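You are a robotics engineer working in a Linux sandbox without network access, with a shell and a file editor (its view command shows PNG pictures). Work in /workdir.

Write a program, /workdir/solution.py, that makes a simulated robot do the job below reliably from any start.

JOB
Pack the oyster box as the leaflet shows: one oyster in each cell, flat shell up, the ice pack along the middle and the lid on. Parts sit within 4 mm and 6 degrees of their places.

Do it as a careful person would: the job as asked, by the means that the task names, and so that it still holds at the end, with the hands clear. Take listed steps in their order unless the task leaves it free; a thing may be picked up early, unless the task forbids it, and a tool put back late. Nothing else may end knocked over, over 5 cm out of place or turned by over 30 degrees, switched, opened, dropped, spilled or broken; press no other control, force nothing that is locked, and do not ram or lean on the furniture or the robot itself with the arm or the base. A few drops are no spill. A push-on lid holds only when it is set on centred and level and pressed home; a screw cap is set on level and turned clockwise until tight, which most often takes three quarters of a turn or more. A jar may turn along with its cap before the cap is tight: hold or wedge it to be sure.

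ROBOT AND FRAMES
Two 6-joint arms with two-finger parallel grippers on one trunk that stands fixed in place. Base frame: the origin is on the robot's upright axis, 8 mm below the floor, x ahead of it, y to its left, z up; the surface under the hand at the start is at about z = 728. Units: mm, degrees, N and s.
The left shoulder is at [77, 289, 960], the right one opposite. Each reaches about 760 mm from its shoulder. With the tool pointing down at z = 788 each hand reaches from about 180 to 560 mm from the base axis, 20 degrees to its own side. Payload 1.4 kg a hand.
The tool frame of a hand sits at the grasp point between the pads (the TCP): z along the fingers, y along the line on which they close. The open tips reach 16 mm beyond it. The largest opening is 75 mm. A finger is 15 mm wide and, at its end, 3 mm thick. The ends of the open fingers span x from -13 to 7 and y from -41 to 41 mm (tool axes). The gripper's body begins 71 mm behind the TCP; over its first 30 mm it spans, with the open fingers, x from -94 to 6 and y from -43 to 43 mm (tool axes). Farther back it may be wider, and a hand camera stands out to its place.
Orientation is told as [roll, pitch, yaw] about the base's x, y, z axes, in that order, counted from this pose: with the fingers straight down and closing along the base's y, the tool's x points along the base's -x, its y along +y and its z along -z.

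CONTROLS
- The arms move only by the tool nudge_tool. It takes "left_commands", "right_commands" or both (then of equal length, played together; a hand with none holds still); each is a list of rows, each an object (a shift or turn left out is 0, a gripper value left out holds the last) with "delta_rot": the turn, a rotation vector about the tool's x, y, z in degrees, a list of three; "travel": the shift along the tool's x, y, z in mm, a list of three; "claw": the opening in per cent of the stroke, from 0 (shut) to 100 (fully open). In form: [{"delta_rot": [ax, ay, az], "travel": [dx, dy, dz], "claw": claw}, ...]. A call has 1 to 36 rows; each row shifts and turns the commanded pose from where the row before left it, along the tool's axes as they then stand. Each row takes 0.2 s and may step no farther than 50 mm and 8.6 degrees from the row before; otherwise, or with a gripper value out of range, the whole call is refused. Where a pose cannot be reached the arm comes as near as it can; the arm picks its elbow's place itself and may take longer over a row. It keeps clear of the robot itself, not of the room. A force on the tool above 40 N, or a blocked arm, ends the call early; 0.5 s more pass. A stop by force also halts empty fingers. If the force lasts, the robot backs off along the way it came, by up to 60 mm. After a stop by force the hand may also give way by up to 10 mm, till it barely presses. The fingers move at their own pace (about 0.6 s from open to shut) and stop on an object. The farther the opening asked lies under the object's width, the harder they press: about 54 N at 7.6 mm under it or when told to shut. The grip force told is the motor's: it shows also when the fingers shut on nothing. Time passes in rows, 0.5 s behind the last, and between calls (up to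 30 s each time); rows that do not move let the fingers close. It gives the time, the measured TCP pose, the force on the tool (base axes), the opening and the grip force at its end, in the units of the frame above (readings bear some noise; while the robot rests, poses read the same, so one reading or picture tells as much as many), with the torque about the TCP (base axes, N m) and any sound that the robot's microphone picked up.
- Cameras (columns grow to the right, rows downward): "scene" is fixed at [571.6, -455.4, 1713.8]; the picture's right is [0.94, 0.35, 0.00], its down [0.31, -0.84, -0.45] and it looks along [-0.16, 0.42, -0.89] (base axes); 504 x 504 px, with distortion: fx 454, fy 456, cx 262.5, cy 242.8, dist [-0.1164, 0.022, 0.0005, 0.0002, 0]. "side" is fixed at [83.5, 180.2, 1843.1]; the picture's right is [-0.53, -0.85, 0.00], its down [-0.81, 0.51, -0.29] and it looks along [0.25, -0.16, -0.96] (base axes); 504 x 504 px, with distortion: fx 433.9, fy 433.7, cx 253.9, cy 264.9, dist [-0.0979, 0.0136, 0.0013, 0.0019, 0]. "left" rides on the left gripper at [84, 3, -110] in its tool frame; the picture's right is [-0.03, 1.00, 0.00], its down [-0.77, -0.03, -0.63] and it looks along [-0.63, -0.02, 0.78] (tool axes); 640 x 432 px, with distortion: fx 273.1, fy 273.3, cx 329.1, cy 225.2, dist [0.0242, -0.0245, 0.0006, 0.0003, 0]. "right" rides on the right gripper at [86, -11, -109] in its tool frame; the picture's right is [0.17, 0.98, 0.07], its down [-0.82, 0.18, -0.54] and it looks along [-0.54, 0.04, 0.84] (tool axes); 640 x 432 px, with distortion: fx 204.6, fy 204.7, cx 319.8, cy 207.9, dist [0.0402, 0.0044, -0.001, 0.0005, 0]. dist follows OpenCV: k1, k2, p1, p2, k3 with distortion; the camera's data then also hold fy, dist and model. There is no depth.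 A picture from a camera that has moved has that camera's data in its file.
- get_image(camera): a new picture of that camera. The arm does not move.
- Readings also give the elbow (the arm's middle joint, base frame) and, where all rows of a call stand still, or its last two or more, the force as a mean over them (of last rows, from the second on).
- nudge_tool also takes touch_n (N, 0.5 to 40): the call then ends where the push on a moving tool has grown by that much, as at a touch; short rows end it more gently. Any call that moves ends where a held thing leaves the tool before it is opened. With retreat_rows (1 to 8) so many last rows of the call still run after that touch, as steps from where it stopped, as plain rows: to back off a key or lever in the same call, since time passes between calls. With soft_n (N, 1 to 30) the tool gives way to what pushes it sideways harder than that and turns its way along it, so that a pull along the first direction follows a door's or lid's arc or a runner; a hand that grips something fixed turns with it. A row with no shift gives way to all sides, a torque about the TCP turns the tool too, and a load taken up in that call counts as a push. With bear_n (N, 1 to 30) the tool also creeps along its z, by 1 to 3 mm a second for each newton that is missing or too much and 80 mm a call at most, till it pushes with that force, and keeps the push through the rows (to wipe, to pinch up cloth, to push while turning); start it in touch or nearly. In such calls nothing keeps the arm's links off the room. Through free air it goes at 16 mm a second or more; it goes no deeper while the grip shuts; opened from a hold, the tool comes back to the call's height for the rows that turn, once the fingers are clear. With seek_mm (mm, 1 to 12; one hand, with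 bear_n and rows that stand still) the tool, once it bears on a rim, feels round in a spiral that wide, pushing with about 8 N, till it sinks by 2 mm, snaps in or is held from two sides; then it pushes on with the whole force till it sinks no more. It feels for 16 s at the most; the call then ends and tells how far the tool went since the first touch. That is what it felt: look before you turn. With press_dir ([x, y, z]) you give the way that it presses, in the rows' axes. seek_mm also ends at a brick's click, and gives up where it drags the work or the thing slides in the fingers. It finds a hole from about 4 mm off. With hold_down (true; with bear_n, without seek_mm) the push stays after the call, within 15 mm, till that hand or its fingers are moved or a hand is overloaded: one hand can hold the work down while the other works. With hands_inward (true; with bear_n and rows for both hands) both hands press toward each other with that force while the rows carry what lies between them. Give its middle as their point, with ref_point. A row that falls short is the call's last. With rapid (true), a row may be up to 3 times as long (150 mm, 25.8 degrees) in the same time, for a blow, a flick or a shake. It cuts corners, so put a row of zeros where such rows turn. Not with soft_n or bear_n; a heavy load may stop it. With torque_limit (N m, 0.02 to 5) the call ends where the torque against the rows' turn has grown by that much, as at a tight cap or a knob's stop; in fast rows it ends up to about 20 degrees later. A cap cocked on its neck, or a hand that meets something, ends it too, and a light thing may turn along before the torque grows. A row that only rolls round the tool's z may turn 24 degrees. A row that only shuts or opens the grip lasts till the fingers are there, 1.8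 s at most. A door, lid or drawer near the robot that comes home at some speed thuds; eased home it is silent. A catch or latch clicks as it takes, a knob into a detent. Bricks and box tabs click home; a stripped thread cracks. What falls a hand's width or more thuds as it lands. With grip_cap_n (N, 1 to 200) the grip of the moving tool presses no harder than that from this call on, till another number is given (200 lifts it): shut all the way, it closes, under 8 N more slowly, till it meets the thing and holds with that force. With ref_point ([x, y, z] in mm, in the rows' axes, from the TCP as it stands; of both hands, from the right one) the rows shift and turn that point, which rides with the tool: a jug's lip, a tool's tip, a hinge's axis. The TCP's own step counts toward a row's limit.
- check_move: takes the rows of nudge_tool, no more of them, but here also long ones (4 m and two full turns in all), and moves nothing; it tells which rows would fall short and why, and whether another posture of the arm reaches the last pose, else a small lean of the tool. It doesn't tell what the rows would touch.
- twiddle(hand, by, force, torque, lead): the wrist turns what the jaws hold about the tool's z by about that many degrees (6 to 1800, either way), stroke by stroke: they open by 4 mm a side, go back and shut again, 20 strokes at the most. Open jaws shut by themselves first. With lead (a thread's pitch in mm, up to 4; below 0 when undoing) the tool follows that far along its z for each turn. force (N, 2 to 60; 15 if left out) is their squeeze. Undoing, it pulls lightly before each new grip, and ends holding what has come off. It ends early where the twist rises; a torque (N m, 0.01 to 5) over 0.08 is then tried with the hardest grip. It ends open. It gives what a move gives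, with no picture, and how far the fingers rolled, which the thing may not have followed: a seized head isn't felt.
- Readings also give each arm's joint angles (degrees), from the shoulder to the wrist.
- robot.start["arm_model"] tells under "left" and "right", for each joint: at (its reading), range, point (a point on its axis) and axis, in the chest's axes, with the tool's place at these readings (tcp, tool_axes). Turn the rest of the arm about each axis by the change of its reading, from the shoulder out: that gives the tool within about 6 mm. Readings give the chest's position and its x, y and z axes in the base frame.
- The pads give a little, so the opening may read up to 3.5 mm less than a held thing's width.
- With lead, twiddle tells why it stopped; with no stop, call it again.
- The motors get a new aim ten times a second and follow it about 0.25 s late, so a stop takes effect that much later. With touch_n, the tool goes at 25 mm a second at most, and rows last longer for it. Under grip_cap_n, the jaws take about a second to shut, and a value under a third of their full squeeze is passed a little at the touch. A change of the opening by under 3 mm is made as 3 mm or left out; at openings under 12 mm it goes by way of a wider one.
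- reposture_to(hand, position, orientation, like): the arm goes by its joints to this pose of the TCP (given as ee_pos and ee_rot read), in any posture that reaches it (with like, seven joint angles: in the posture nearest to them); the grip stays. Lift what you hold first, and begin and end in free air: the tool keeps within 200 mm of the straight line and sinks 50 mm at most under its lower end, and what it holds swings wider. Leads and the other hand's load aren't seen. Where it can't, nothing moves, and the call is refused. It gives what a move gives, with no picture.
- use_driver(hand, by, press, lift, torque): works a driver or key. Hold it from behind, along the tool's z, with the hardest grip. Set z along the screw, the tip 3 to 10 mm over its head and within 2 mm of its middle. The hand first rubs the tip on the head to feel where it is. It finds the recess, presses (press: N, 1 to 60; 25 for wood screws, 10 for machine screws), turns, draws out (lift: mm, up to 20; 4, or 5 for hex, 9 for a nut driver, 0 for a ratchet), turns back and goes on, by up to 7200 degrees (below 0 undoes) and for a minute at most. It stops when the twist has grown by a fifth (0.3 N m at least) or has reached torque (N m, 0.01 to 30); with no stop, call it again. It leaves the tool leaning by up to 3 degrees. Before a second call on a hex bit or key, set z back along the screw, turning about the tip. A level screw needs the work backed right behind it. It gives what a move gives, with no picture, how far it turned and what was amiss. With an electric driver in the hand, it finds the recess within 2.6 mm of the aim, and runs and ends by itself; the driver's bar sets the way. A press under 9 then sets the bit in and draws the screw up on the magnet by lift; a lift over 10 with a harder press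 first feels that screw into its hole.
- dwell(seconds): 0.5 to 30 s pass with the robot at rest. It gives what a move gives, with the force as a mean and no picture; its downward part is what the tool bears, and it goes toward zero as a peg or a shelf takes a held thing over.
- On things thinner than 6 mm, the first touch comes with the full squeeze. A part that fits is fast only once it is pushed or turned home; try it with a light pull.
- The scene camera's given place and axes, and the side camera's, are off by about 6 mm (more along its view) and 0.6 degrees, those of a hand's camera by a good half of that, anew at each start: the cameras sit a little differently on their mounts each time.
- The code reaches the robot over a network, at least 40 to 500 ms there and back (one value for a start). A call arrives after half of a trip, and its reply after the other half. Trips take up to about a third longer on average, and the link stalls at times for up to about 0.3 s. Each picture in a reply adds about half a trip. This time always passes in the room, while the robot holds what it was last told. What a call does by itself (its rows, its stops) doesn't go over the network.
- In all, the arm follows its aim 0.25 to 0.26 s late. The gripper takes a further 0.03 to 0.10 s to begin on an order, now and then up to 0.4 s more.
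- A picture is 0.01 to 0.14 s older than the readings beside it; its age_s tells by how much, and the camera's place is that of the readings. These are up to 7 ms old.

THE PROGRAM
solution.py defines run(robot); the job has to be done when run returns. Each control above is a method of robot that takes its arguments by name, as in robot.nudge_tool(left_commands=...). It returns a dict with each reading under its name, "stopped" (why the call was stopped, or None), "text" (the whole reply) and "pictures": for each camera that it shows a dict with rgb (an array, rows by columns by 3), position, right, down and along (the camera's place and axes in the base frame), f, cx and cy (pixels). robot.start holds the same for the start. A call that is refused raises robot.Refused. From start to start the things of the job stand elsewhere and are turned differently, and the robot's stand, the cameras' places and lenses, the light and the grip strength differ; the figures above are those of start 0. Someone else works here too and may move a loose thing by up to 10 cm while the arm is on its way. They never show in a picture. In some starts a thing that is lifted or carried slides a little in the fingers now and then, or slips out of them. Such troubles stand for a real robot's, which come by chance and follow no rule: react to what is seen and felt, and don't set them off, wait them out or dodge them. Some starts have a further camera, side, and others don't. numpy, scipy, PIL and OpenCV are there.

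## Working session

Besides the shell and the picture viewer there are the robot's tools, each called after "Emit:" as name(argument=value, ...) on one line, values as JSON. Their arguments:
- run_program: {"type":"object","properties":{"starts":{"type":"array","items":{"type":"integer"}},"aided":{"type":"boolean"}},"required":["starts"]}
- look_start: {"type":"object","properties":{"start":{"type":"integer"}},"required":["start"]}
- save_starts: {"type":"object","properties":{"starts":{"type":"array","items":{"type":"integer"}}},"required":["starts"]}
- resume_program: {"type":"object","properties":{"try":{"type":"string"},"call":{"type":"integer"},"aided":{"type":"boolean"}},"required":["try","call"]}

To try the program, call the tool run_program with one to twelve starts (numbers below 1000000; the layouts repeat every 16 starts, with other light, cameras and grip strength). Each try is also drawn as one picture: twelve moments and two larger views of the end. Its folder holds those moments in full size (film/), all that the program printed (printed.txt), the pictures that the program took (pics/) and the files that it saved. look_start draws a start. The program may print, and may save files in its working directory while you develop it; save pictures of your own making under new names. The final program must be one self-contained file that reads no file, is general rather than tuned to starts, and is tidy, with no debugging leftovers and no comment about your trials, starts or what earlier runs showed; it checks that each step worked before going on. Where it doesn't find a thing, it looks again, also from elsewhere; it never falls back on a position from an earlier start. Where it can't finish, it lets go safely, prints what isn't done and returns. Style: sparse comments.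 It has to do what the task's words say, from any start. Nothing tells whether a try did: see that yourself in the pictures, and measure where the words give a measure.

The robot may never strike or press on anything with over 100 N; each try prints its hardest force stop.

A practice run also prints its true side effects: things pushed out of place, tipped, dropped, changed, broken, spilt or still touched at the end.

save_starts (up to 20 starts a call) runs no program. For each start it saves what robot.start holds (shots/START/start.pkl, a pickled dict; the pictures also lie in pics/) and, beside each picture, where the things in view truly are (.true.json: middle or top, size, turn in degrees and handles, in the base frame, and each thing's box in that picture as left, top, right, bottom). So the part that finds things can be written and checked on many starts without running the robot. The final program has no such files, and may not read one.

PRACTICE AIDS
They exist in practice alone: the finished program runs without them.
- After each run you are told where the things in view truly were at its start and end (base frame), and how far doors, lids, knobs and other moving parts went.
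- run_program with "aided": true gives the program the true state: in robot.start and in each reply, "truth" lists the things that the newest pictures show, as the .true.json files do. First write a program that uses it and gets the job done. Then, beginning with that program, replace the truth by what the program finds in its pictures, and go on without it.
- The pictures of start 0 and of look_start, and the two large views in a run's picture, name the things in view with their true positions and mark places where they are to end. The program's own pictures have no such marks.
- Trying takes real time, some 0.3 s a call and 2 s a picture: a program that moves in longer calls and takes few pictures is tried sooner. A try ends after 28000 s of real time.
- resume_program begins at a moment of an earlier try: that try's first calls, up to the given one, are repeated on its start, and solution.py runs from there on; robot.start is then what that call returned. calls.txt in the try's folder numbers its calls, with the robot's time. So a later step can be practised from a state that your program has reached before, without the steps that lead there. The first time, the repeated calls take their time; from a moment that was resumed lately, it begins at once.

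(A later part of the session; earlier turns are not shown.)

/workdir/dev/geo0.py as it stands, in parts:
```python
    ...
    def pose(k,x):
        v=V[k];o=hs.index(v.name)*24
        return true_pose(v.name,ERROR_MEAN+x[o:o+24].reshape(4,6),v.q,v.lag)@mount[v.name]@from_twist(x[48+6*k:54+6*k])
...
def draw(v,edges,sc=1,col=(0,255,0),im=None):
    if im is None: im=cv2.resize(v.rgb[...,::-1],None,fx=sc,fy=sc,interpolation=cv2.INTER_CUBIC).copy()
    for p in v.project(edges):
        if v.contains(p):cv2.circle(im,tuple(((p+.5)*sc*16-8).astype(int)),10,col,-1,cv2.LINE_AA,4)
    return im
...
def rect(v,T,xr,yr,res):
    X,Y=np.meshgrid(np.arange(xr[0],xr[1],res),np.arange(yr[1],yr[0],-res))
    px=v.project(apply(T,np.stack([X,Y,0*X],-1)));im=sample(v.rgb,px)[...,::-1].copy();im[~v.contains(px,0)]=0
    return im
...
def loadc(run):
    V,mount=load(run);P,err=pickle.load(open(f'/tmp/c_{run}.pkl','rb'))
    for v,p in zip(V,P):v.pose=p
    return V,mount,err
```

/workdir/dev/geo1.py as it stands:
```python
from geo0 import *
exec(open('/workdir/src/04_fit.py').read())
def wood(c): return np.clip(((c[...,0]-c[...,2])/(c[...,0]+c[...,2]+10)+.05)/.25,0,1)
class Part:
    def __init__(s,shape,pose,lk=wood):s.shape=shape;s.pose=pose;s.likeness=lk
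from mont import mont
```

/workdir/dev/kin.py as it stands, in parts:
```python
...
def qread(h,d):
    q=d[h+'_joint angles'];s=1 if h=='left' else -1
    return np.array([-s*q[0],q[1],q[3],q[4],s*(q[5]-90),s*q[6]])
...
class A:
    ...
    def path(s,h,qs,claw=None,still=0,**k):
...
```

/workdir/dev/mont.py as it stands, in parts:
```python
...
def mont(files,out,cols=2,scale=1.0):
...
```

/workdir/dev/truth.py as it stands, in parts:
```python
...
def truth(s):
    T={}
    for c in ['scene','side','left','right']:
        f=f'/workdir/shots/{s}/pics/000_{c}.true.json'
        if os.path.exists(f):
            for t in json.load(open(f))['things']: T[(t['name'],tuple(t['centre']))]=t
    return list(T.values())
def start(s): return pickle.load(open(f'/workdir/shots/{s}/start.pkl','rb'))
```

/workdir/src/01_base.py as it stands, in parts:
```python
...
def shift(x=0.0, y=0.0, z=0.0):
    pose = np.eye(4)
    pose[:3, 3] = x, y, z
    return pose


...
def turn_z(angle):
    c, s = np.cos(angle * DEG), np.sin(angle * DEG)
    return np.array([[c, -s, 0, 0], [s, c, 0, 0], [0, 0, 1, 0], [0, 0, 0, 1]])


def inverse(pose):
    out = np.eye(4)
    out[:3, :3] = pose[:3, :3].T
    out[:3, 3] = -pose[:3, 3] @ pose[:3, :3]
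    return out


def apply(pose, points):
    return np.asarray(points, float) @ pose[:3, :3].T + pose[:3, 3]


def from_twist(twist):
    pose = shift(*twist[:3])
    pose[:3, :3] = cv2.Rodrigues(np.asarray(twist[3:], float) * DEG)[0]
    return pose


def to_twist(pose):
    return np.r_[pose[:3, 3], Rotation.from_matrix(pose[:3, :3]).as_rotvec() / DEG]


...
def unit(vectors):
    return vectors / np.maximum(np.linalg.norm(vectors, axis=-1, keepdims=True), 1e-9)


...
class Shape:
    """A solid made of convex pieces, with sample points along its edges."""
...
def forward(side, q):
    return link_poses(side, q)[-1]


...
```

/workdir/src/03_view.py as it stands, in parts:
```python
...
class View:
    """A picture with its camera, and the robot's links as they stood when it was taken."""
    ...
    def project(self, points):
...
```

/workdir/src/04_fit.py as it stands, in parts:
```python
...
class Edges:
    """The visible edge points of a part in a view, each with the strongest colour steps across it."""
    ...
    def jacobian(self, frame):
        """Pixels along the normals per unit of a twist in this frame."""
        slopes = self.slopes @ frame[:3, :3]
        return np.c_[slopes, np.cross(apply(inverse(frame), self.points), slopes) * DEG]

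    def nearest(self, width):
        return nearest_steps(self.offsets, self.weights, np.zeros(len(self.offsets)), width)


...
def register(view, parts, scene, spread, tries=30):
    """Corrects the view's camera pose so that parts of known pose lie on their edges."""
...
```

```bash
cd /workdir; cat dev/kin.py dev/mont.py dev/truth.py
```

```text
import numpy as np, cv2, pickle, time
from scipy.spatial.transform import Rotation as Rot
np.set_printoptions(precision=2,suppress=True,linewidth=200)
R0=np.diag([-1.,1,-1]);D=np.pi/180
def rx(a):c,s=np.cos(a*D),np.sin(a*D);return np.array([[1,0,0],[0,c,-s],[0,s,c]])
def ry(a):c,s=np.cos(a*D),np.sin(a*D);return np.array([[c,0,s],[0,1,0],[-s,0,c]])
def rz(a):c,s=np.cos(a*D),np.sin(a*D);return np.array([[c,-s,0],[s,c,0],[0,0,1]])
def rpy2R(r): return rz(r[2])@ry(r[1])@rx(r[0])@R0
def R2rpy(R): return Rot.from_matrix(R@R0).as_euler('xyz',degrees=True)
BASE={'left':np.array([60,300,960.]),'right':np.array([60,-300,960.])}
LO=np.array([-148,-88,16,-88,-88,-118.]);HI=np.array([148,118,175,88,88,118.])
def fk(h,q):
    A=rz(q[0]);B=A@ry(q[1]+q[2]+q[3]-180);C=B@rx(q[4])@rz(q[5])
    p=BASE[h]+A@(np.array([20,0,0])+ry(q[1])@[0,0,264]+ry(q[1]+q[2]-90)@[245,0,60])+B@[0,0,-74]+C@[-44,0,-166.3]
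    return p,C@R0
def ik(h,p,R):
    C=R@R0;w=p-C@[-44,0,-166.3]-BASE[h]
    a=np.arctan2(w[1],w[0])/D;M=rz(-a)@C
    th=np.arctan2(M[0,2],M[2,2])/D;a6=-np.arcsin(M[1,2])/D;a7=np.arctan2(M[1,0],M[1,1])/D
    v=rz(-a)@w-ry(th)@[0,0,-74]-[20,0,0];L=np.hypot(245,60)
    c=(v@v-264**2-L*L)/(2*264*L)
    if abs(c)>1:return None
    e=np.arccos(c);q2=(np.arctan2(v[0],v[2])-np.arctan2(L*np.sin(e),264+L*np.cos(e)))/D
    q3=(e+np.arctan2(60,245))/D
    return np.array([a,q2,q3,th+180-q2-q3,a6,a7])
def qread(h,d):
    q=d[h+'_joint angles'];s=1 if h=='left' else -1
    return np.array([-s*q[0],q[1],q[3],q[4],s*(q[5]-90),s*q[6]])
def ok(q,m=3): return q is not None and (q>LO+m).all() and (q<HI-m).all()
_out=open('out.txt','w') if __name__!='kin' else None
def P(*a):print(*a,file=_out,flush=True)
class A:
    def __init__(s,robot):
        s.r=robot;s.last=robot.start;s.log=[]
        s.qc={h:s.q(h) for h in BASE}
    def q(s,h):
        q=ik(h,np.array(s.last[h+'_ee_pos']),rpy2R(s.last[h+'_ee_rot']))
        return qread(h,s.last) if q is None else (q+qread(h,s.last))/2
    def path(s,h,qs,claw=None,still=0,**k):
        p,R=fk(h,s.qc[h]);rows=[];qs=list(qs)+[qs[-1]]*still
        for q in qs:
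            p1,R1=fk(h,q);rows.append({'travel':(R.T@(p1-p)).tolist(),'delta_rot':Rot.from_matrix(R.T@R1).as_rotvec(degrees=True).tolist()});p,R=p1,R1
            if claw is not None:rows[-1]['claw']=claw
        for i in range(0,len(rows),36):
            s.last=s.r.nudge_tool(**{h+'_commands':rows[i:i+36]},**k)
            if s.last['stopped']:P('STOP',s.last['stopped']);break
        s.qc[h]=np.array(qs[-1])
        s.log.append(dict(h=h,qc=s.qc[h],q=s.q(h),r={k:v for k,v in s.last.items() if k!='text'}))
    def goq(s,h,q,step=35,**k):
        q0=s.qc[h];n=1
        while True:
            qs=[q0+(q-q0)*i/n for i in range(n+1)];F=[fk(h,x) for x in qs]
            if all(np.linalg.norm(a[0]-b[0])<step and Rot.from_matrix(a[1].T@b[1]).magnitude()<min(8,step/3)*D for a,b in zip(F,F[1:])):break
            n+=1
        s.path(h,qs[1:],**k)
    def go(s,h,p,R,**k):
        q=ik(h,np.array(p,float),R);assert ok(q,0),q
        s.goq(h,q,**k)
    def line(s,h,p,R,step=10,**k):
        p0,Ra=fk(h,s.qc[h]);p=np.array(p,float);rv=Rot.from_matrix(Ra.T@R).as_rotvec()
        n=int(max(1,np.ceil(np.linalg.norm(p-p0)/step),np.ceil(np.linalg.norm(rv)/D/5)))
        s.path(h,[ik(h,p0+(p-p0)*i/n,Ra@Rot.from_rotvec(rv*i/n).as_matrix()) for i in range(1,n+1)],**k)
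    def show(s,h,t=''):
        l=s.last
        P(t,l['time_s'],l[h+'_ee_pos'],l[h+'_ee_rot'],'F',l[h+'_contact_force'],'gap',l[h+'_finger_gap'],l[h+'_gripper_force'],'dq',s.q(h)-s.qc[h])
    def pic(s,c):
        r=s.r.get_image(camera=c)
        s.log.append(dict(cam=c,pic=r['pictures'][c],q={h:s.q(h) for h in BASE},qc=dict(s.qc),truth=r.get('truth'),r={k:v for k,v in s.last.items() if k not in('text','pictures')}));return r
    def save(s,n='log.pkl'): pickle.dump(s.log,open(n,'wb'))
import sys,cv2,numpy as np
def mont(files,out,cols=2,scale=1.0):
    ims=[cv2.imread(f) if isinstance(f,str) else f for f in files]
    ims=[cv2.resize(i,None,fx=scale,fy=scale,interpolation=cv2.INTER_CUBIC if scale>1 else cv2.INTER_AREA) for i in ims]
    h=max(i.shape[0] for i in ims);w=max(i.shape[1] for i in ims)
    rows=(len(ims)+cols-1)//cols
    M=np.zeros((rows*h,cols*w,3),np.uint8)
    for k,i in enumerate(ims):
        M[k//cols*h:k//cols*h+i.shape[0],k%cols*w:k%cols*w+i.shape[1]]=i
    cv2.imwrite(out,M)
if __name__=='__main__':
    mont(sys.argv[4:],sys.argv[1],int(sys.argv[2]),float(sys.argv[3]))
import json,os,pickle
def truth(s):
    T={}
    for c in ['scene','side','left','right']:
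        f=f'/workdir/shots/{s}/pics/000_{c}.true.json'
        if os.path.exists(f):
            for t in json.load(open(f))['things']: T[(t['name'],tuple(t['centre']))]=t
    return list(T.values())
def start(s): return pickle.load(open(f'/workdir/shots/{s}/start.pkl','rb'))
```

```bash
cd /workdir/dev; export OMP_NUM_THREADS=1 OPENBLAS_NUM_THREADS=1; ls /tmp/c_* ; python3 -c "
from geo1 import *
V,mount,err=loadc('006_start6')
mont([V[i].rgb[...,::-1] for i in (24,26,29,31,40,42)],'../v/a.png',2,1.0)
for t in truth(6):print(t)
"
```

```text
/tmp/c_006_start6.pkl
{'name': 'oyster box', 'centre': [437.0, 142.0, 743.0], 'size': [238.0, 200.0, 64.0], 'yaw': -173.0, 'tilt': 0, 'foot_top_z': [712.0, 775.0], 'box': [427, 112, 660, 268]}
{'name': 'long divider', 'centre': [542.0, 415.0, 737.0], 'size': [226.0, 4.0, 37.0], 'yaw': -102.0, 'tilt': 0, 'foot_top_z': [719.0, 756.0], 'box': [570, 242, 659, 281]}
{'name': 'short divider', 'centre': [574.0, 408.0, 737.0], 'size': [187.0, 4.0, 37.0], 'yaw': 78.0, 'tilt': 0, 'foot_top_z': [719.0, 756.0], 'box': [558, 254, 638, 289]}
{'name': 'short divider', 'centre': [607.0, 401.0, 737.0], 'size': [187.0, 4.0, 37.0], 'yaw': 78.0, 'tilt': 0, 'foot_top_z': [719.0, 756.0], 'box': [542, 265, 618, 296]}
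{'name': 'cupped oyster', 'centre': [367.0, -126.0, 734.0], 'size': [48.0, 76.0, 24.0], 'yaw': -87.0, 'tilt': 0, 'foot_top_z': [722.0, 747.0], 'box': [347, 98, 385, 158]}
{'name': 'cupped oyster', 'centre': [367.0, -215.0, 734.0], 'size': [48.0, 76.0, 24.0], 'yaw': -159.0, 'tilt': 0, 'foot_top_z': [722.0, 747.0], 'box': [272, 100, 331, 140]}
{'name': 'cupped oyster', 'centre': [343.0, -305.0, 734.0], 'size': [48.0, 76.0, 24.0], 'yaw': 168.0, 'tilt': 0, 'foot_top_z': [722.0, 747.0], 'box': [194, 58, 260, 109]}
{'name': 'cupped oyster', 'centre': [270.0, -130.0, 734.0], 'size': [48.0, 76.0, 24.0], 'yaw': -90.0, 'tilt': 0, 'foot_top_z': [722.0, 747.0], 'box': [361, -5, 411, 81]}
{'name': 'cupped oyster', 'centre': [251.0, -217.0, 734.0], 'size': [48.0, 76.0, 24.0], 'yaw': -17.0, 'tilt': 0, 'foot_top_z': [722.0, 747.0], 'box': [275, -5, 346, 38]}
{'name': 'cupped oyster', 'centre': [228.0, -319.0, 734.0], 'size': [48.0, 76.0, 24.0], 'yaw': -120.0, 'tilt': 0, 'foot_top_z': [722.0, 747.0]}
{'name': 'ice pack', 'centre': [597.0, -197.0, 720.0], 'size': [153.0, 50.0, 17.0], 'yaw': 81.0, 'tilt': 0, 'foot_top_z': [712.0, 728.0], 'box': [275, 216, 341, 251]}
{'name': 'box lid', 'centre': [378.0, 481.0, 725.0], 'size': [238.0, 200.0, 28.0], 'yaw': -102.0, 'tilt': 0, 'foot_top_z': [712.0, 739.0], 'box': [617, 188, 658, 231]}
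{'name': 'ice pan', 'centre': [309.0, -223.0, 721.0], 'size': [271.0, 240.0, 19.0], 'yaw': -97.0, 'tilt': 0, 'foot_top_z': [712.0, 731.0], 'box': [171, -7, 454, 176]}
{'name': 'divider block', 'centre': [574.0, 408.0, 721.0], 'size': [185.0, 87.0, 19.0], 'yaw': -102.0, 'tilt': 0, 'foot_top_z': [712.0, 731.0], 'box': [541, 238, 644, 284]}
{'name': 'leaflet', 'centre': [739.0, 154.0, 836.0], 'size': [420.0, 219.0, 248.0], 'yaw': -95.0, 'tilt': 0, 'foot_top_z': [712.0, 960.0], 'box': [344, 246, 557, 436]}
```

View /workdir/v/a.png

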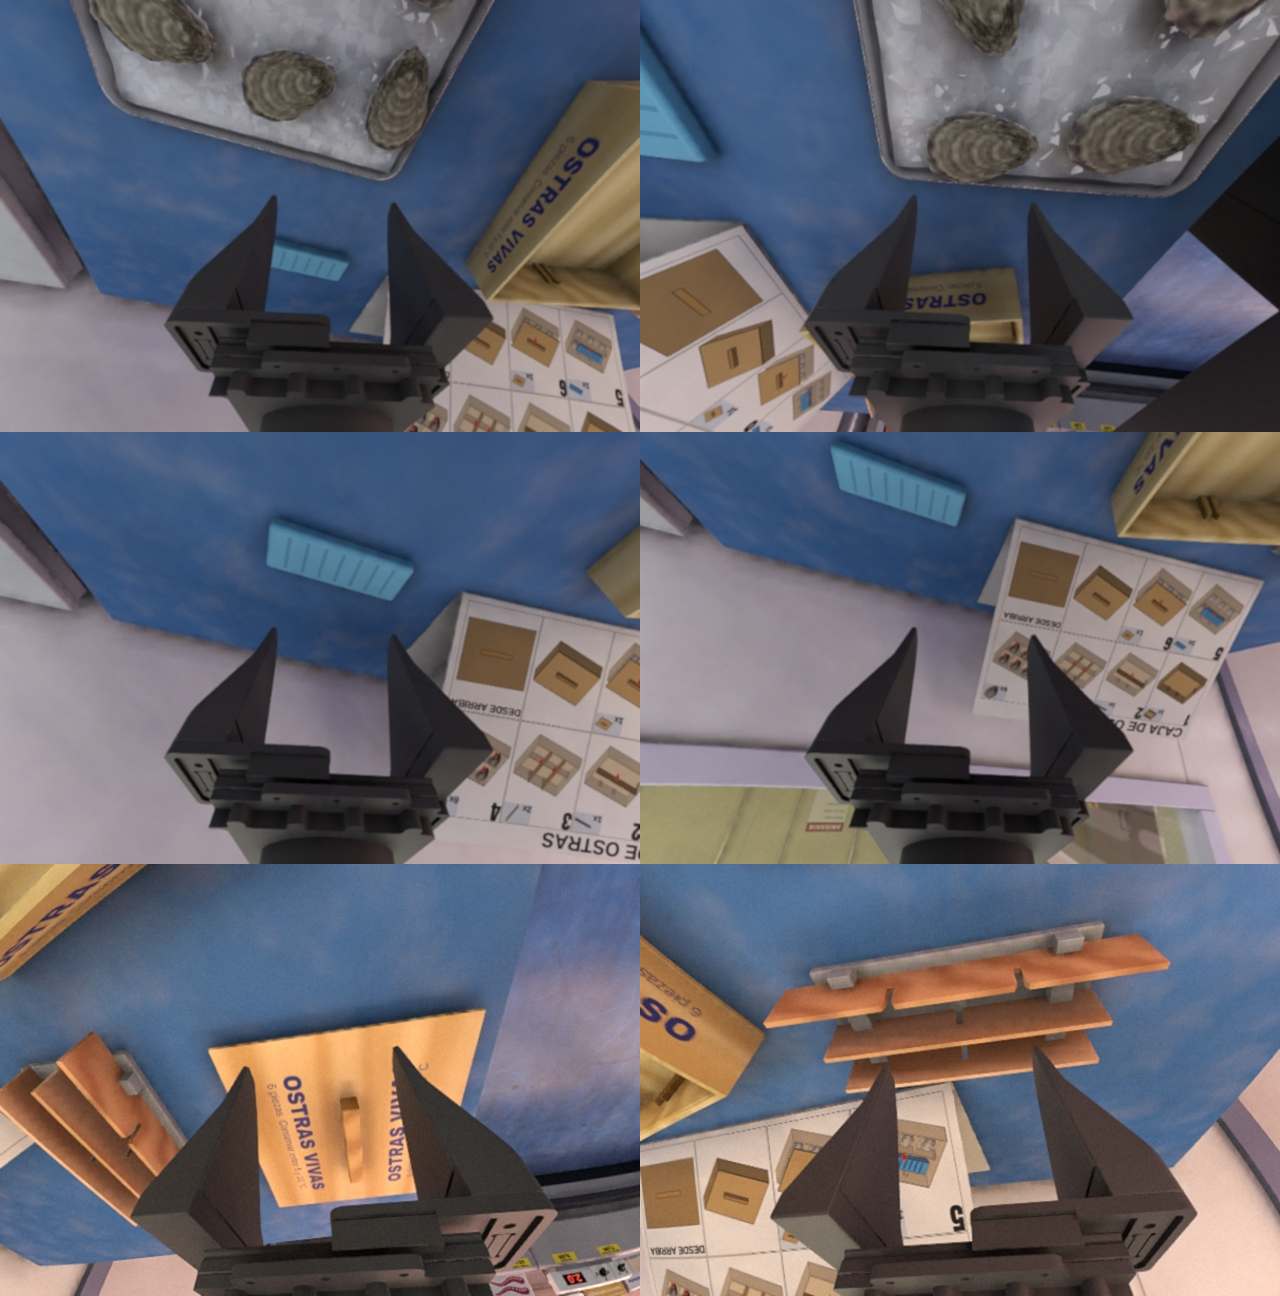

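```bash
cd /workdir/dev; export OMP_NUM_THREADS=1 OPENBLAS_NUM_THREADS=1; cat > /tmp/f1.py <<'E'
import sys;sys.path.insert(0,'/workdir/dev')
from geo1 import *
ims=[]
for s in range(0,12):
    d=start(s)
    for h in SHOULDER:
        v=View(h,d['pictures'][h]);v.pose=inverse(forward(h,qread(h,{h+'_joint angles':d['arm_model'][h]['at']})))@v.pose
        for sg in(-1,1):
            pts=np.array([[x,sg*37.5,z] for x,z in[(5,16),(5,9),(5,0),(5,-20),(-8,16),(-8,9)]])
            px=v.project(pts);c=px[1];sc=5*230/v.focal[0]
            M=np.array([[sc,0,75-sc*c[0]],[0,sc,70-sc*c[1]]])
            im=cv2.warpAffine(v.rgb[...,::-1],M,(150,200),flags=cv2.INTER_CUBIC)
            im=(255*(im/255)**.6).astype(np.uint8)
            for i,p in enumerate(px):cv2.circle(im,tuple((M@[*p,1]).astype(int)),2,(0,255,0) if i<4 else (0,0,255),-1)
            ims.append(im)
mont(ims[:32],'/workdir/v/a.png',8)
E
python3 /tmp/f1.py
```

```text
(no output)
```

View /workdir/v/a.png

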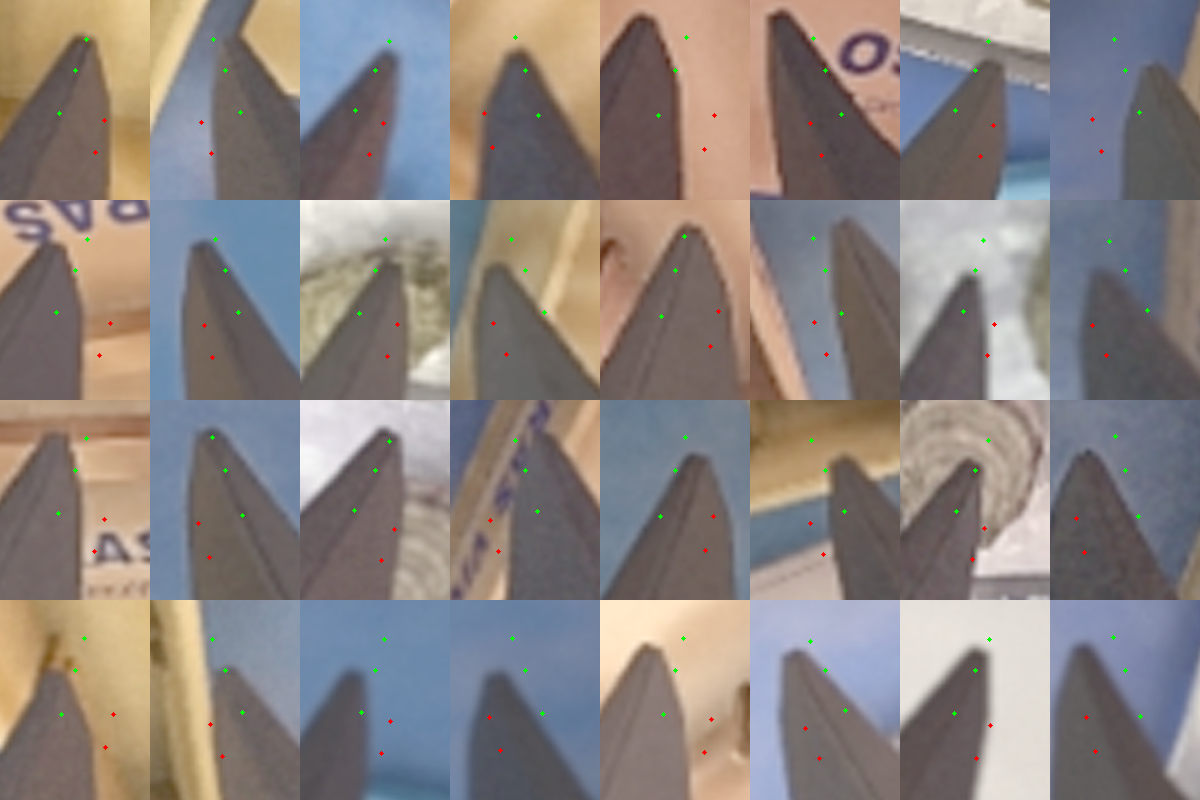

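```bash
cd /workdir/dev; export OMP_NUM_THREADS=1 OPENBLAS_NUM_THREADS=1; cat > /tmp/f2.py <<'E'
import sys;sys.path.insert(0,'/workdir/dev')
from geo1 import *
V,mount,err=loadc('006_start6')
g=lambda im:(255*(im/255)**.6).astype(np.uint8)[...,::-1]
med=np.median([v.rgb for v in V[2:13]],0)
mont([g(med)]+[g(V[i].rgb) for i in (50,51,52)],'/workdir/v/a.png',2,1.15)
E
python3 /tmp/f2.py
```

```text
(no output)
```

View /workdir/v/a.png

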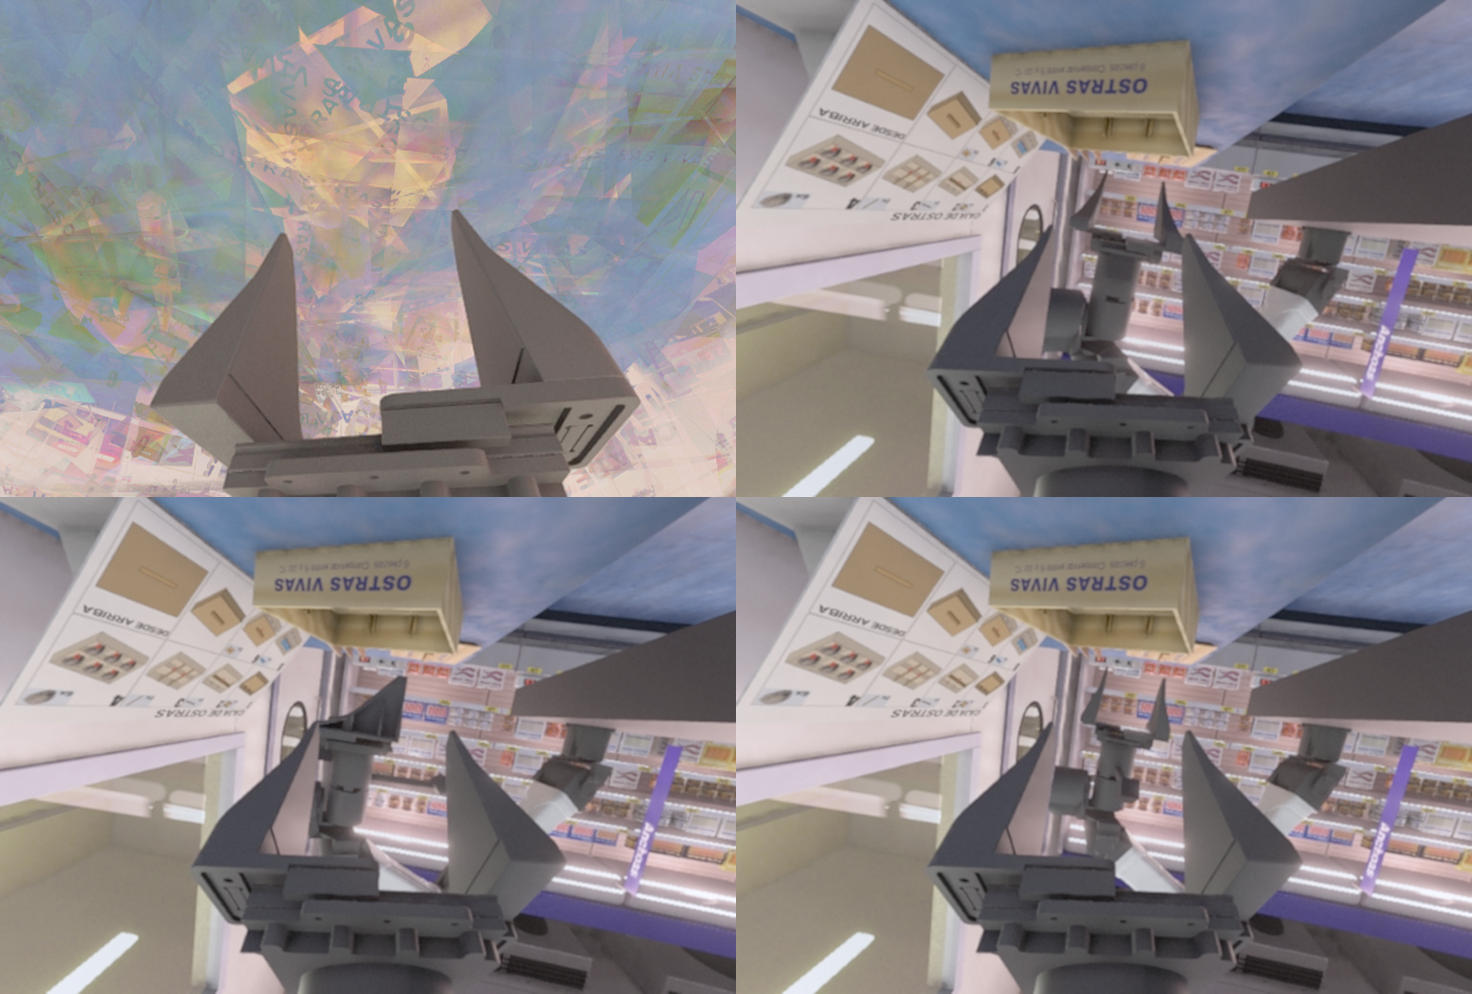

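```bash
cd /workdir/dev; export OMP_NUM_THREADS=1 OPENBLAS_NUM_THREADS=1; cat > shapefit.py <<'E'
from geo1 import *
def edge_shift(e,pieces0,pieces1):
    """motion of the edge points when the vertices move (same topology)"""
    A=np.vstack(pieces0);B=np.vstack(pieces1)
    if not hasattr(e,'bary'):
        I,J=[],[];o=0
        for p in pieces0:
            h=ConvexHull(p)
            for s in h.simplices:
                for a,b in((0,1),(1,2),(0,2)):I.append(o+s[a]);J.append(o+s[b])
            o+=len(p)
        I=np.array(I);J=np.array(J);d=A[J]-A[I]
        t=np.clip(((e.local[:,None]-A[I])*d).sum(2)/(d*d).sum(1),0,1)
        k=np.linalg.norm(A[I]+t[...,None]*d-e.local[:,None],axis=2).argmin(1) if len(e.local) else np.zeros(0,int)
        e.bary=I[k],J[k],t[np.arange(len(k)),k][:,None]
    i,j,t=e.bary;D=B-A
    return ((D[i]*(1-t)+D[j]*t)@e.part.pose[:3,:3].T*e.slopes).sum(1)
E
cat > /tmp/f3.py <<'E'
import sys;sys.path.insert(0,'/workdir/dev')
from shapefit import *
def pieces(p,sg):
    x1,z1,t1,x2,z2,t2,x3,t3,i3,x5,t4,xf,i2=p
    a=[(x1,0,z1),(x1,t1,z1),(x2,0,z2)];b=[(xf,i2,-12),(xf,t2,-12),(x3,i2,-12)];c=[(6,i3,-48),(6,t3,-48),(x5,i3,-48)];d=[(6,i3,-62),(6,t4,-62),(x5-10,i3,-62)]
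    return [(np.array(x,float)+[0,37.5,0])*[1,sg,1] for x in(a+b,b+c,c+d)]
allp=lambda p:pieces(p,1)+pieces(p,-1)
p0=np.array([6,13,2,-8,12,5.5,-25,18,1,-58,21,6.5,0.]);sp=np.array([1,3,1,3,3,2,5,3,1,8,3,.7,.3]);p=p0.copy()
def dark(c):return np.clip((125-c.max(-1))/50,0,1)
V=[]
for s in list(range(32)):
    d=start(s)
    for h in SHOULDER:
        v=View(h,d['pictures'][h]);v.pose=inverse(forward(h,qread(h,{h+'_joint angles':d['arm_model'][h]['at']})))@v.pose;v.p0=v.pose;V.append(v)
for it in range(7):
    part=Part(Shape(allp(p),2),np.eye(4),lambda c:np.ones(c.shape[:-1])*.6+.4*dark(c));part.shape.sharp[:]=False
    keep=part.shape.points[:,2]>-61;S=part.shape;S.points=S.points[keep];S.tangents=S.tangents[keep];S.faces=tuple(f[keep] for f in S.faces);S.sharp=S.sharp[keep]
    if it in(0,3):
        sup=[]
        for v in V:v.pose=v.p0;sup.append(register(v,[part],[],(2.5,.3),80)[0])
        print(np.sort(sup))
    H=np.diag(sp**-2.);g=(p0-p)/sp**2;st=[]
    for v in V:
        e=Edges(v,part,[],2);t,w=e.nearest(1.2);w=w*e.length
        Jp=np.array([edge_shift(e,allp(p),allp(p+d)) for d in np.eye(len(p))]).T;Jv=-e.jacobian(v.pose)
        pr=np.repeat([2.5,.3],3)**-2.
        Hv=Jv.T*w@Jv+np.diag(pr);gv=Jv.T*w@t-pr*to_twist(inverse(v.p0)@v.pose);C=Jp.T*w@Jv
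        H+=Jp.T*w@Jp-C@np.linalg.solve(Hv,C.T);g+=Jp.T*w@t-C@np.linalg.solve(Hv,gv);st.append((Hv,gv,C))
    dp=np.linalg.solve(H,g);p=p+dp
    for v,(Hv,gv,C) in zip(V,st):v.pose=v.pose@from_twist(np.linalg.solve(Hv,gv-C.T@dp))
    T=np.array([to_twist(inverse(v.p0)@v.pose) for v in V]);print(p,T.mean(0),T.std(0))
ims=[]
for v in V[:6]:ims.append(draw(v,Edges(v,part,[],2).points,1)[120:420,80:560])
mont(ims,'/workdir/v/a.png',3)
E
python3 /tmp/f3.py
```

```text
[0.63 0.64 0.65 0.66 0.67 0.67 0.67 0.67 0.67 0.67 0.67 0.67 0.68 0.68 0.68 0.68 0.68 0.69 0.69 0.69 0.69 0.69 0.69 0.69 0.7  0.7  0.7  0.7  0.7  0.7  0.7  0.71 0.71 0.71 0.71 0.71 0.71 0.71 0.72
 0.72 0.72 0.72 0.72 0.72 0.72 0.72 0.72 0.72 0.73 0.73 0.73 0.73 0.73 0.73 0.73 0.74 0.74 0.74 0.74 0.75 0.75 0.75 0.75 0.77]
[  4.78  12.19   2.51  -8.08  11.64   5.53 -25.38  19.49   1.89 -57.2   21.63   5.88   0.14] [ 0.46  1.58 -1.26 -0.07  0.07  0.05] [2.04 2.36 4.34 0.12 0.12 0.16]
[  4.95  11.93   2.6   -7.39  11.7    5.88 -24.44  20.04   2.55 -58.93  22.5    5.54  -0.06] [ 0.48  1.47 -1.54 -0.1   0.07  0.05] [2.06 2.39 4.34 0.13 0.13 0.16]
[  5.1   11.64   2.55  -7.01  11.72   6.29 -23.52  20.17   2.97 -60.29  23.54   5.09  -0.24] [ 0.49  1.51 -1.73 -0.1   0.06  0.05] [2.03 2.41 4.34 0.15 0.15 0.16]
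[0.7  0.71 0.71 0.71 0.71 0.71 0.72 0.72 0.72 0.72 0.72 0.72 0.72 0.72 0.73 0.73 0.73 0.73 0.73 0.73 0.73 0.73 0.73 0.73 0.73 0.73 0.73 0.74 0.74 0.74 0.74 0.74 0.74 0.74 0.74 0.74 0.74 0.74 0.74
 0.75 0.75 0.75 0.75 0.75 0.75 0.75 0.75 0.75 0.75 0.75 0.75 0.75 0.75 0.76 0.76 0.76 0.76 0.76 0.77 0.77 0.77 0.77 0.78 0.79]
[  5.13  11.38   2.43  -6.86  11.69   7.13 -22.86  20.14   3.49 -62.32  24.03   4.09  -0.4 ] [ 0.47  1.63 -1.8  -0.1   0.07  0.05] [2.03 2.42 4.34 0.16 0.19 0.17]
[  5.25  11.03   2.39  -6.65  11.55   7.38 -22.13  20.06   3.79 -63.4   24.48   3.78  -0.53] [ 0.47  1.74 -2.01 -0.1   0.07  0.05] [2.03 2.42 4.34 0.16 0.2  0.17]
[  5.3   10.72   2.37  -6.5   11.36   7.42 -21.46  19.94   3.94 -63.85  24.79   3.68  -0.65] [ 0.47  1.87 -2.21 -0.1   0.07  0.04] [2.03 2.42 4.34 0.16 0.2  0.18]
[  5.34  10.41   2.35  -6.39  11.16   7.39 -20.83  19.8    4.03 -64.04  24.93   3.63  -0.76] [ 0.47  2.02 -2.41 -0.11  0.07  0.04] [2.03 2.42 4.34 0.16 0.18 0.18]
```

View /workdir/v/a.png

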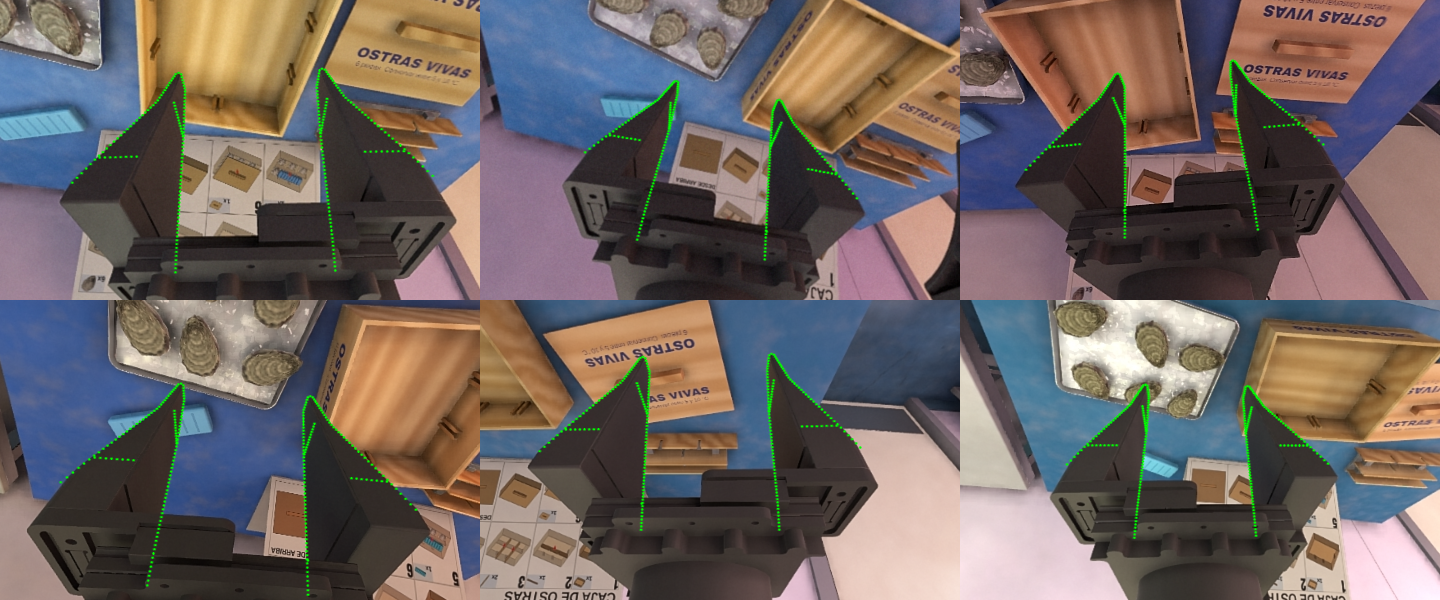

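```bash
cd /workdir/dev; export OMP_NUM_THREADS=1 OPENBLAS_NUM_THREADS=1; python3 - <<'E'
s=open('/tmp/f3.py').read()
s=s.replace("p0=np.array([6,13,2,-8,12,5.5,-25,18,1,-58,21,6.5,0.]);sp=np.array([1,3,1,3,3,2,5,3,1,8,3,.7,.3])","p0=np.array([5.5,14,2.4,-7.5,14,6,-25,19,2,-56,23,6,0.]);sp=np.array([.05,.05,1,3,.3,2,5,3,1,.2,3,.01,.01])").replace('range(7)','range(5)')
exec(s)
E
cat > /tmp/f4.py <<'E'
import sys;sys.path.insert(0,'/workdir/dev')
from geo1 import *
V,mount,err=loadc('006_start6')
ims=[]
for c,idx,R in (((378,481,725),(5,7,8,9,40,41,43,10),150),((597,-197,720),(29,30,31,14),100)):
  for i in idx:
    v=V[i];z=unit(np.array(c)-v.eye);x=unit(np.cross(z,UP));T=shift(*c);T[:3,:3]=np.c_[x,np.cross(x,z),-z]
    ims.append(rect(v,T,(-R,R),(-R*.65,R*.65),R/180))
mont(ims,'/workdir/v/a.png',4)
E
python3 /tmp/f4.py
```

```text
[0.64 0.66 0.67 0.68 0.7  0.7  0.71 0.71 0.71 0.71 0.71 0.72 0.72 0.72 0.72 0.73 0.73 0.73 0.73 0.73 0.73 0.73 0.73 0.74 0.74 0.74 0.74 0.74 0.74 0.74 0.74 0.75 0.75 0.75 0.75 0.75 0.75 0.75 0.76
 0.76 0.76 0.76 0.76 0.76 0.76 0.76 0.76 0.76 0.76 0.76 0.77 0.77 0.77 0.77 0.77 0.77 0.78 0.78 0.78 0.79 0.79 0.79 0.79 0.79]
[  5.36  13.78   2.31  -6.83  12.31   6.   -24.71  20.53   2.18 -56.53  24.05   6.01  -0.02] [ 0.47  0.91 -1.39 -0.08  0.06  0.05] [2.04 2.41 4.3  0.13 0.18 0.2 ]
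[  5.42  13.78   2.58  -6.41  12.21   6.41 -24.23  21.33   2.23 -56.66  24.67   6.    -0.03] [ 0.49  0.4  -1.57 -0.12  0.06  0.05] [2.07 2.44 4.31 0.14 0.25 0.18]
[  5.45  13.79   2.75  -6.21  12.26   6.63 -24.05  21.64   2.26 -56.75  25.13   6.    -0.02] [ 0.5   0.17 -1.63 -0.12  0.05  0.05] [2.1  2.45 4.31 0.15 0.3  0.18]
[0.74 0.74 0.74 0.75 0.75 0.75 0.75 0.75 0.76 0.76 0.76 0.76 0.76 0.76 0.76 0.76 0.76 0.76 0.77 0.77 0.77 0.77 0.77 0.77 0.77 0.77 0.77 0.77 0.77 0.77 0.77 0.77 0.77 0.77 0.77 0.78 0.78 0.78 0.78
 0.78 0.78 0.78 0.78 0.79 0.79 0.79 0.79 0.79 0.79 0.79 0.79 0.79 0.79 0.79 0.79 0.79 0.79 0.79 0.79 0.79 0.8  0.81 0.81 0.82]
[  5.47  13.82   2.78  -6.18  12.41   6.7  -24.15  21.72   2.26 -56.83  25.52   6.    -0.02] [ 0.51  0.08 -1.52 -0.11  0.05  0.05] [2.1  2.45 4.32 0.16 0.32 0.18]
[  5.47  13.81   2.79  -6.18  12.4    6.7  -24.12  21.71   2.23 -56.78  25.81   6.    -0.02] [ 0.51  0.09 -1.54 -0.11  0.05  0.05] [2.1  2.45 4.31 0.16 0.31 0.18]
```

View /workdir/v/a.png

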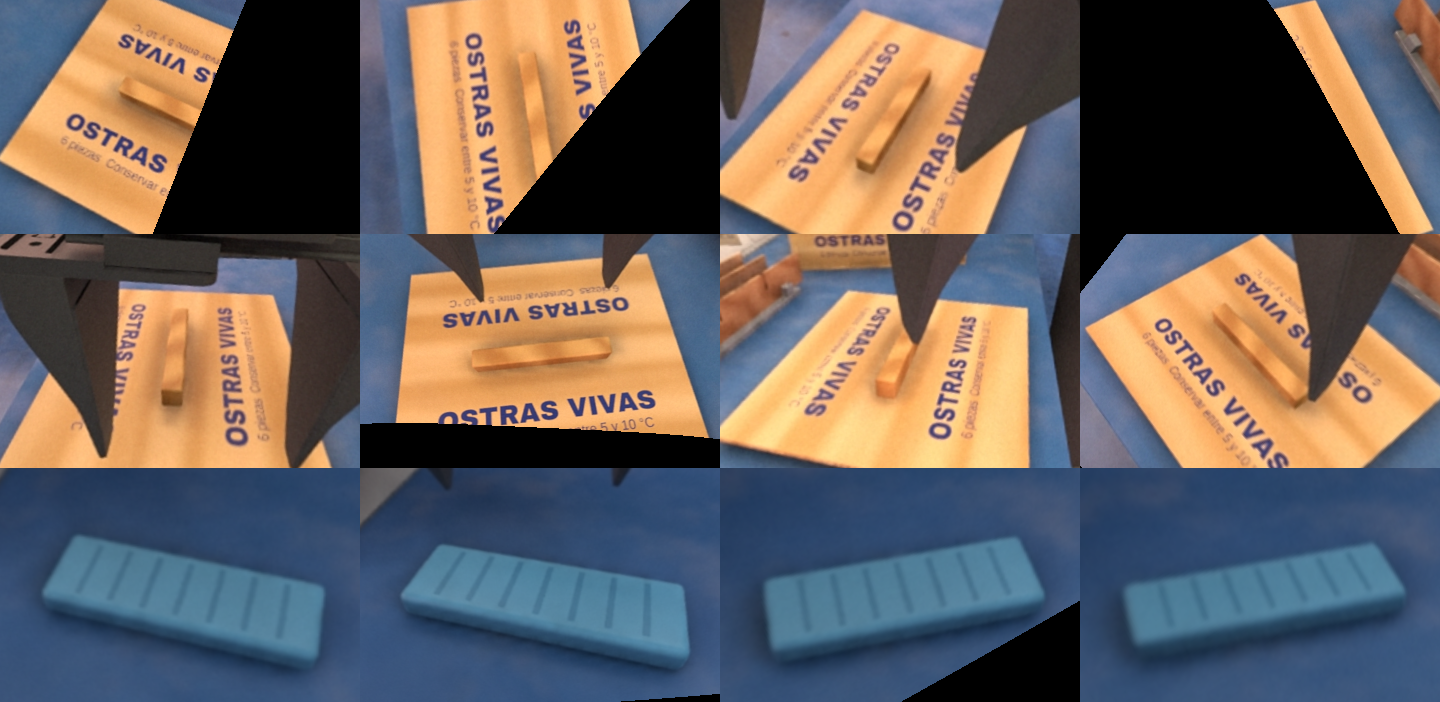

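```bash
cd /workdir/dev; export OMP_NUM_THREADS=1 OPENBLAS_NUM_THREADS=1; cat > /tmp/l.py <<'E'
import sys;sys.path.insert(0,'/workdir/dev')
from geo1 import *
ims=[]
for s in range(16):
    im=np.full((250,360,3),255,np.uint8);f=lambda p:np.c_[(800-np.array(p)[...,1])/3.6,(950-np.array(p)[...,0])/3.6].astype(int)
    for t in truth(s):
        T=shift(*t['centre'])@turn_z(t['yaw']);a,b=np.array(t['size'][:2])/2
        c={'oyster box':(0,140,200),'box lid':(0,200,200),'ice pack':(255,128,0),'leaflet':(0,0,0),'cupped oyster':(0,128,0)}.get(t['name'],(0,0,255) if 'divider' in t['name'] and 'block' not in t['name'] else (150,150,150))
        cv2.polylines(im,[f(apply(T,[[a,b,0],[a,-b,0],[-a,-b,0],[-a,b,0]]))],True,c,1,cv2.LINE_AA)
        if t['name']=='ice pack' or t['name']=='divider block':
            o=''
            for h in SHOULDER:
                l=apply(inverse(T),SHOULDER[h][:3,3]);o+=' %s along %4.0f across %4.0f'%(h,abs(l[0]),abs(l[1]))
            print(s,t['name'][:8],o)
    for h in SHOULDER:cv2.circle(im,tuple(f(SHOULDER[h][:3,3])[0]),int(500/3.6),(200,100,200))
    cv2.putText(im,str(s),(5,20),0,.7,(0,0,0));im[0]=0;im[:,0]=0;ims.append(im)
mont(ims,'/workdir/v/layouts.png',4)
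E
python3 /tmp/l.py | sort -k2,2 -s
```

```text
0 divider   left along  141 across  512 right along  730 across  398
1 divider   left along  188 across  578 right along  771 across  432
2 divider   left along  162 across  607 right along  762 across  586
3 divider   left along  228 across  376 right along  825 across  439
4 divider   left along  155 across  553 right along  755 across  563
5 divider   left along  297 across  320 right along  897 across  331
6 divider   left along  213 across  480 right along  799 across  356
7 divider   left along   72 across  559 right along  620 across  803
8 divider   left along   37 across  438 right along  634 across  501
9 divider   left along   31 across  422 right along  587 across  647
12 divider   left along  432 across  296 right along  984 across   61
13 divider   left along  195 across  364 right along  780 across  499
15 divider   left along  302 across  331 right along  897 across  258
0 ice pack  left along  636 across  426 right along   40 across  499
1 ice pack  left along  712 across  327 right along  135 across  493
2 ice pack  left along  106 across  812 right along  409 across  503
3 ice pack  left along  503 across  375 right along   57 across  590
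4 ice pack  left along  775 across  176 right along  570 across  388
5 ice pack  left along  189 across  648 right along  628 across  239
6 ice pack  left along  407 across  608 right along  186 across  514
7 ice pack  left along  386 across  648 right along  704 across  139
8 ice pack  left along  502 across  400 right along   85 across  525
9 ice pack  left along  484 across  436 right along  115 across  405
10 ice pack  left along  207 across  705 right along  312 across  405
11 ice pack  left along  312 across  717 right along  259 across  532
12 ice pack  left along  463 across  578 right along  137 across  557
13 ice pack  left along  371 across  474 right along  227 across  527
14 ice pack  left along  612 across  404 right along  488 across  183
15 ice pack  left along  556 across  430 right along  577 across  170
```

View /workdir/v/layouts.png

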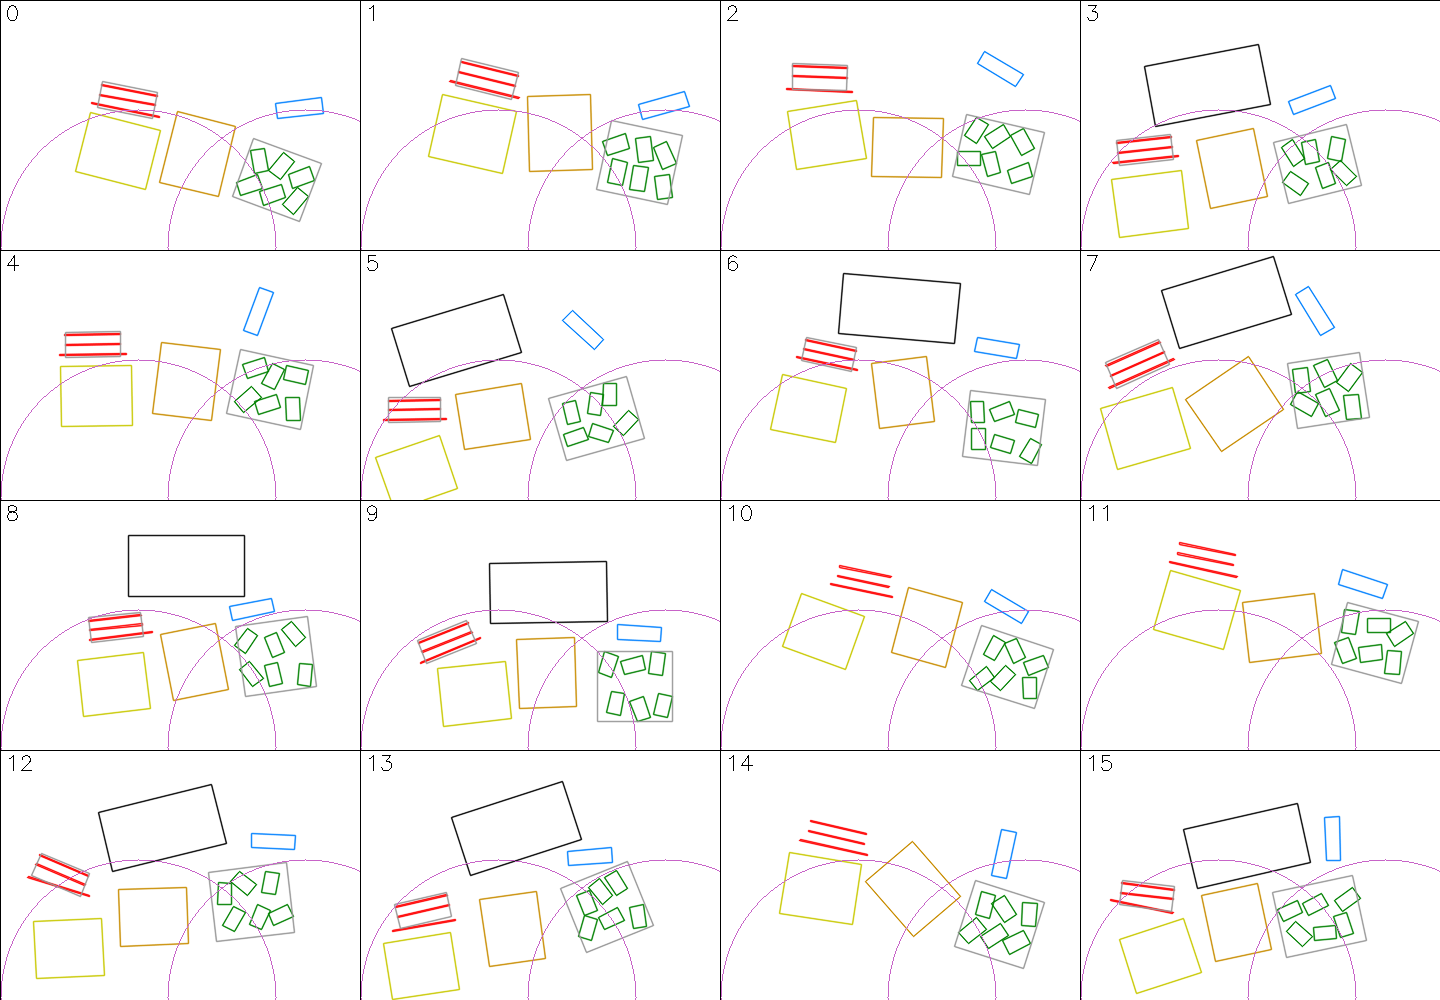

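```bash
cd /workdir/dev; export OMP_NUM_THREADS=1 OPENBLAS_NUM_THREADS=1; cat > /tmp/l2.py <<'E'
import sys;sys.path.insert(0,'/workdir/dev')
from geo1 import *
ims=[]
for s in (0,1,2,4,7,10,11,14,5):
    L=[]
    z=min(t['foot_top_z'][0] for t in truth(s))
    for s2 in range(s,64,16):
        if not os.path.exists(f'/workdir/shots/{s2}'):continue
        d=start(s2)
        for c,p in d['pictures'].items():
            v=View(c,p);im=rect(v,shift(0,0,z)@turn_z(-90),(-900,600),(-50,950),3.1).astype(float)
            im[im.max(2)<85]=np.nan;L.append(im)
    import warnings;warnings.simplefilter('ignore')
    im=np.nan_to_num(np.nanmedian(L,0)).astype(np.uint8)
    cv2.circle(im,(int(600/3.1),int(890/3.1)),int(520/3.1),(255,0,255));cv2.putText(im,str(s),(5,20),0,.7,(0,255,0));ims.append(im)
mont(ims,'/workdir/v/a.png',3)
E
python3 /tmp/l2.py
```

```text
(no output)
```

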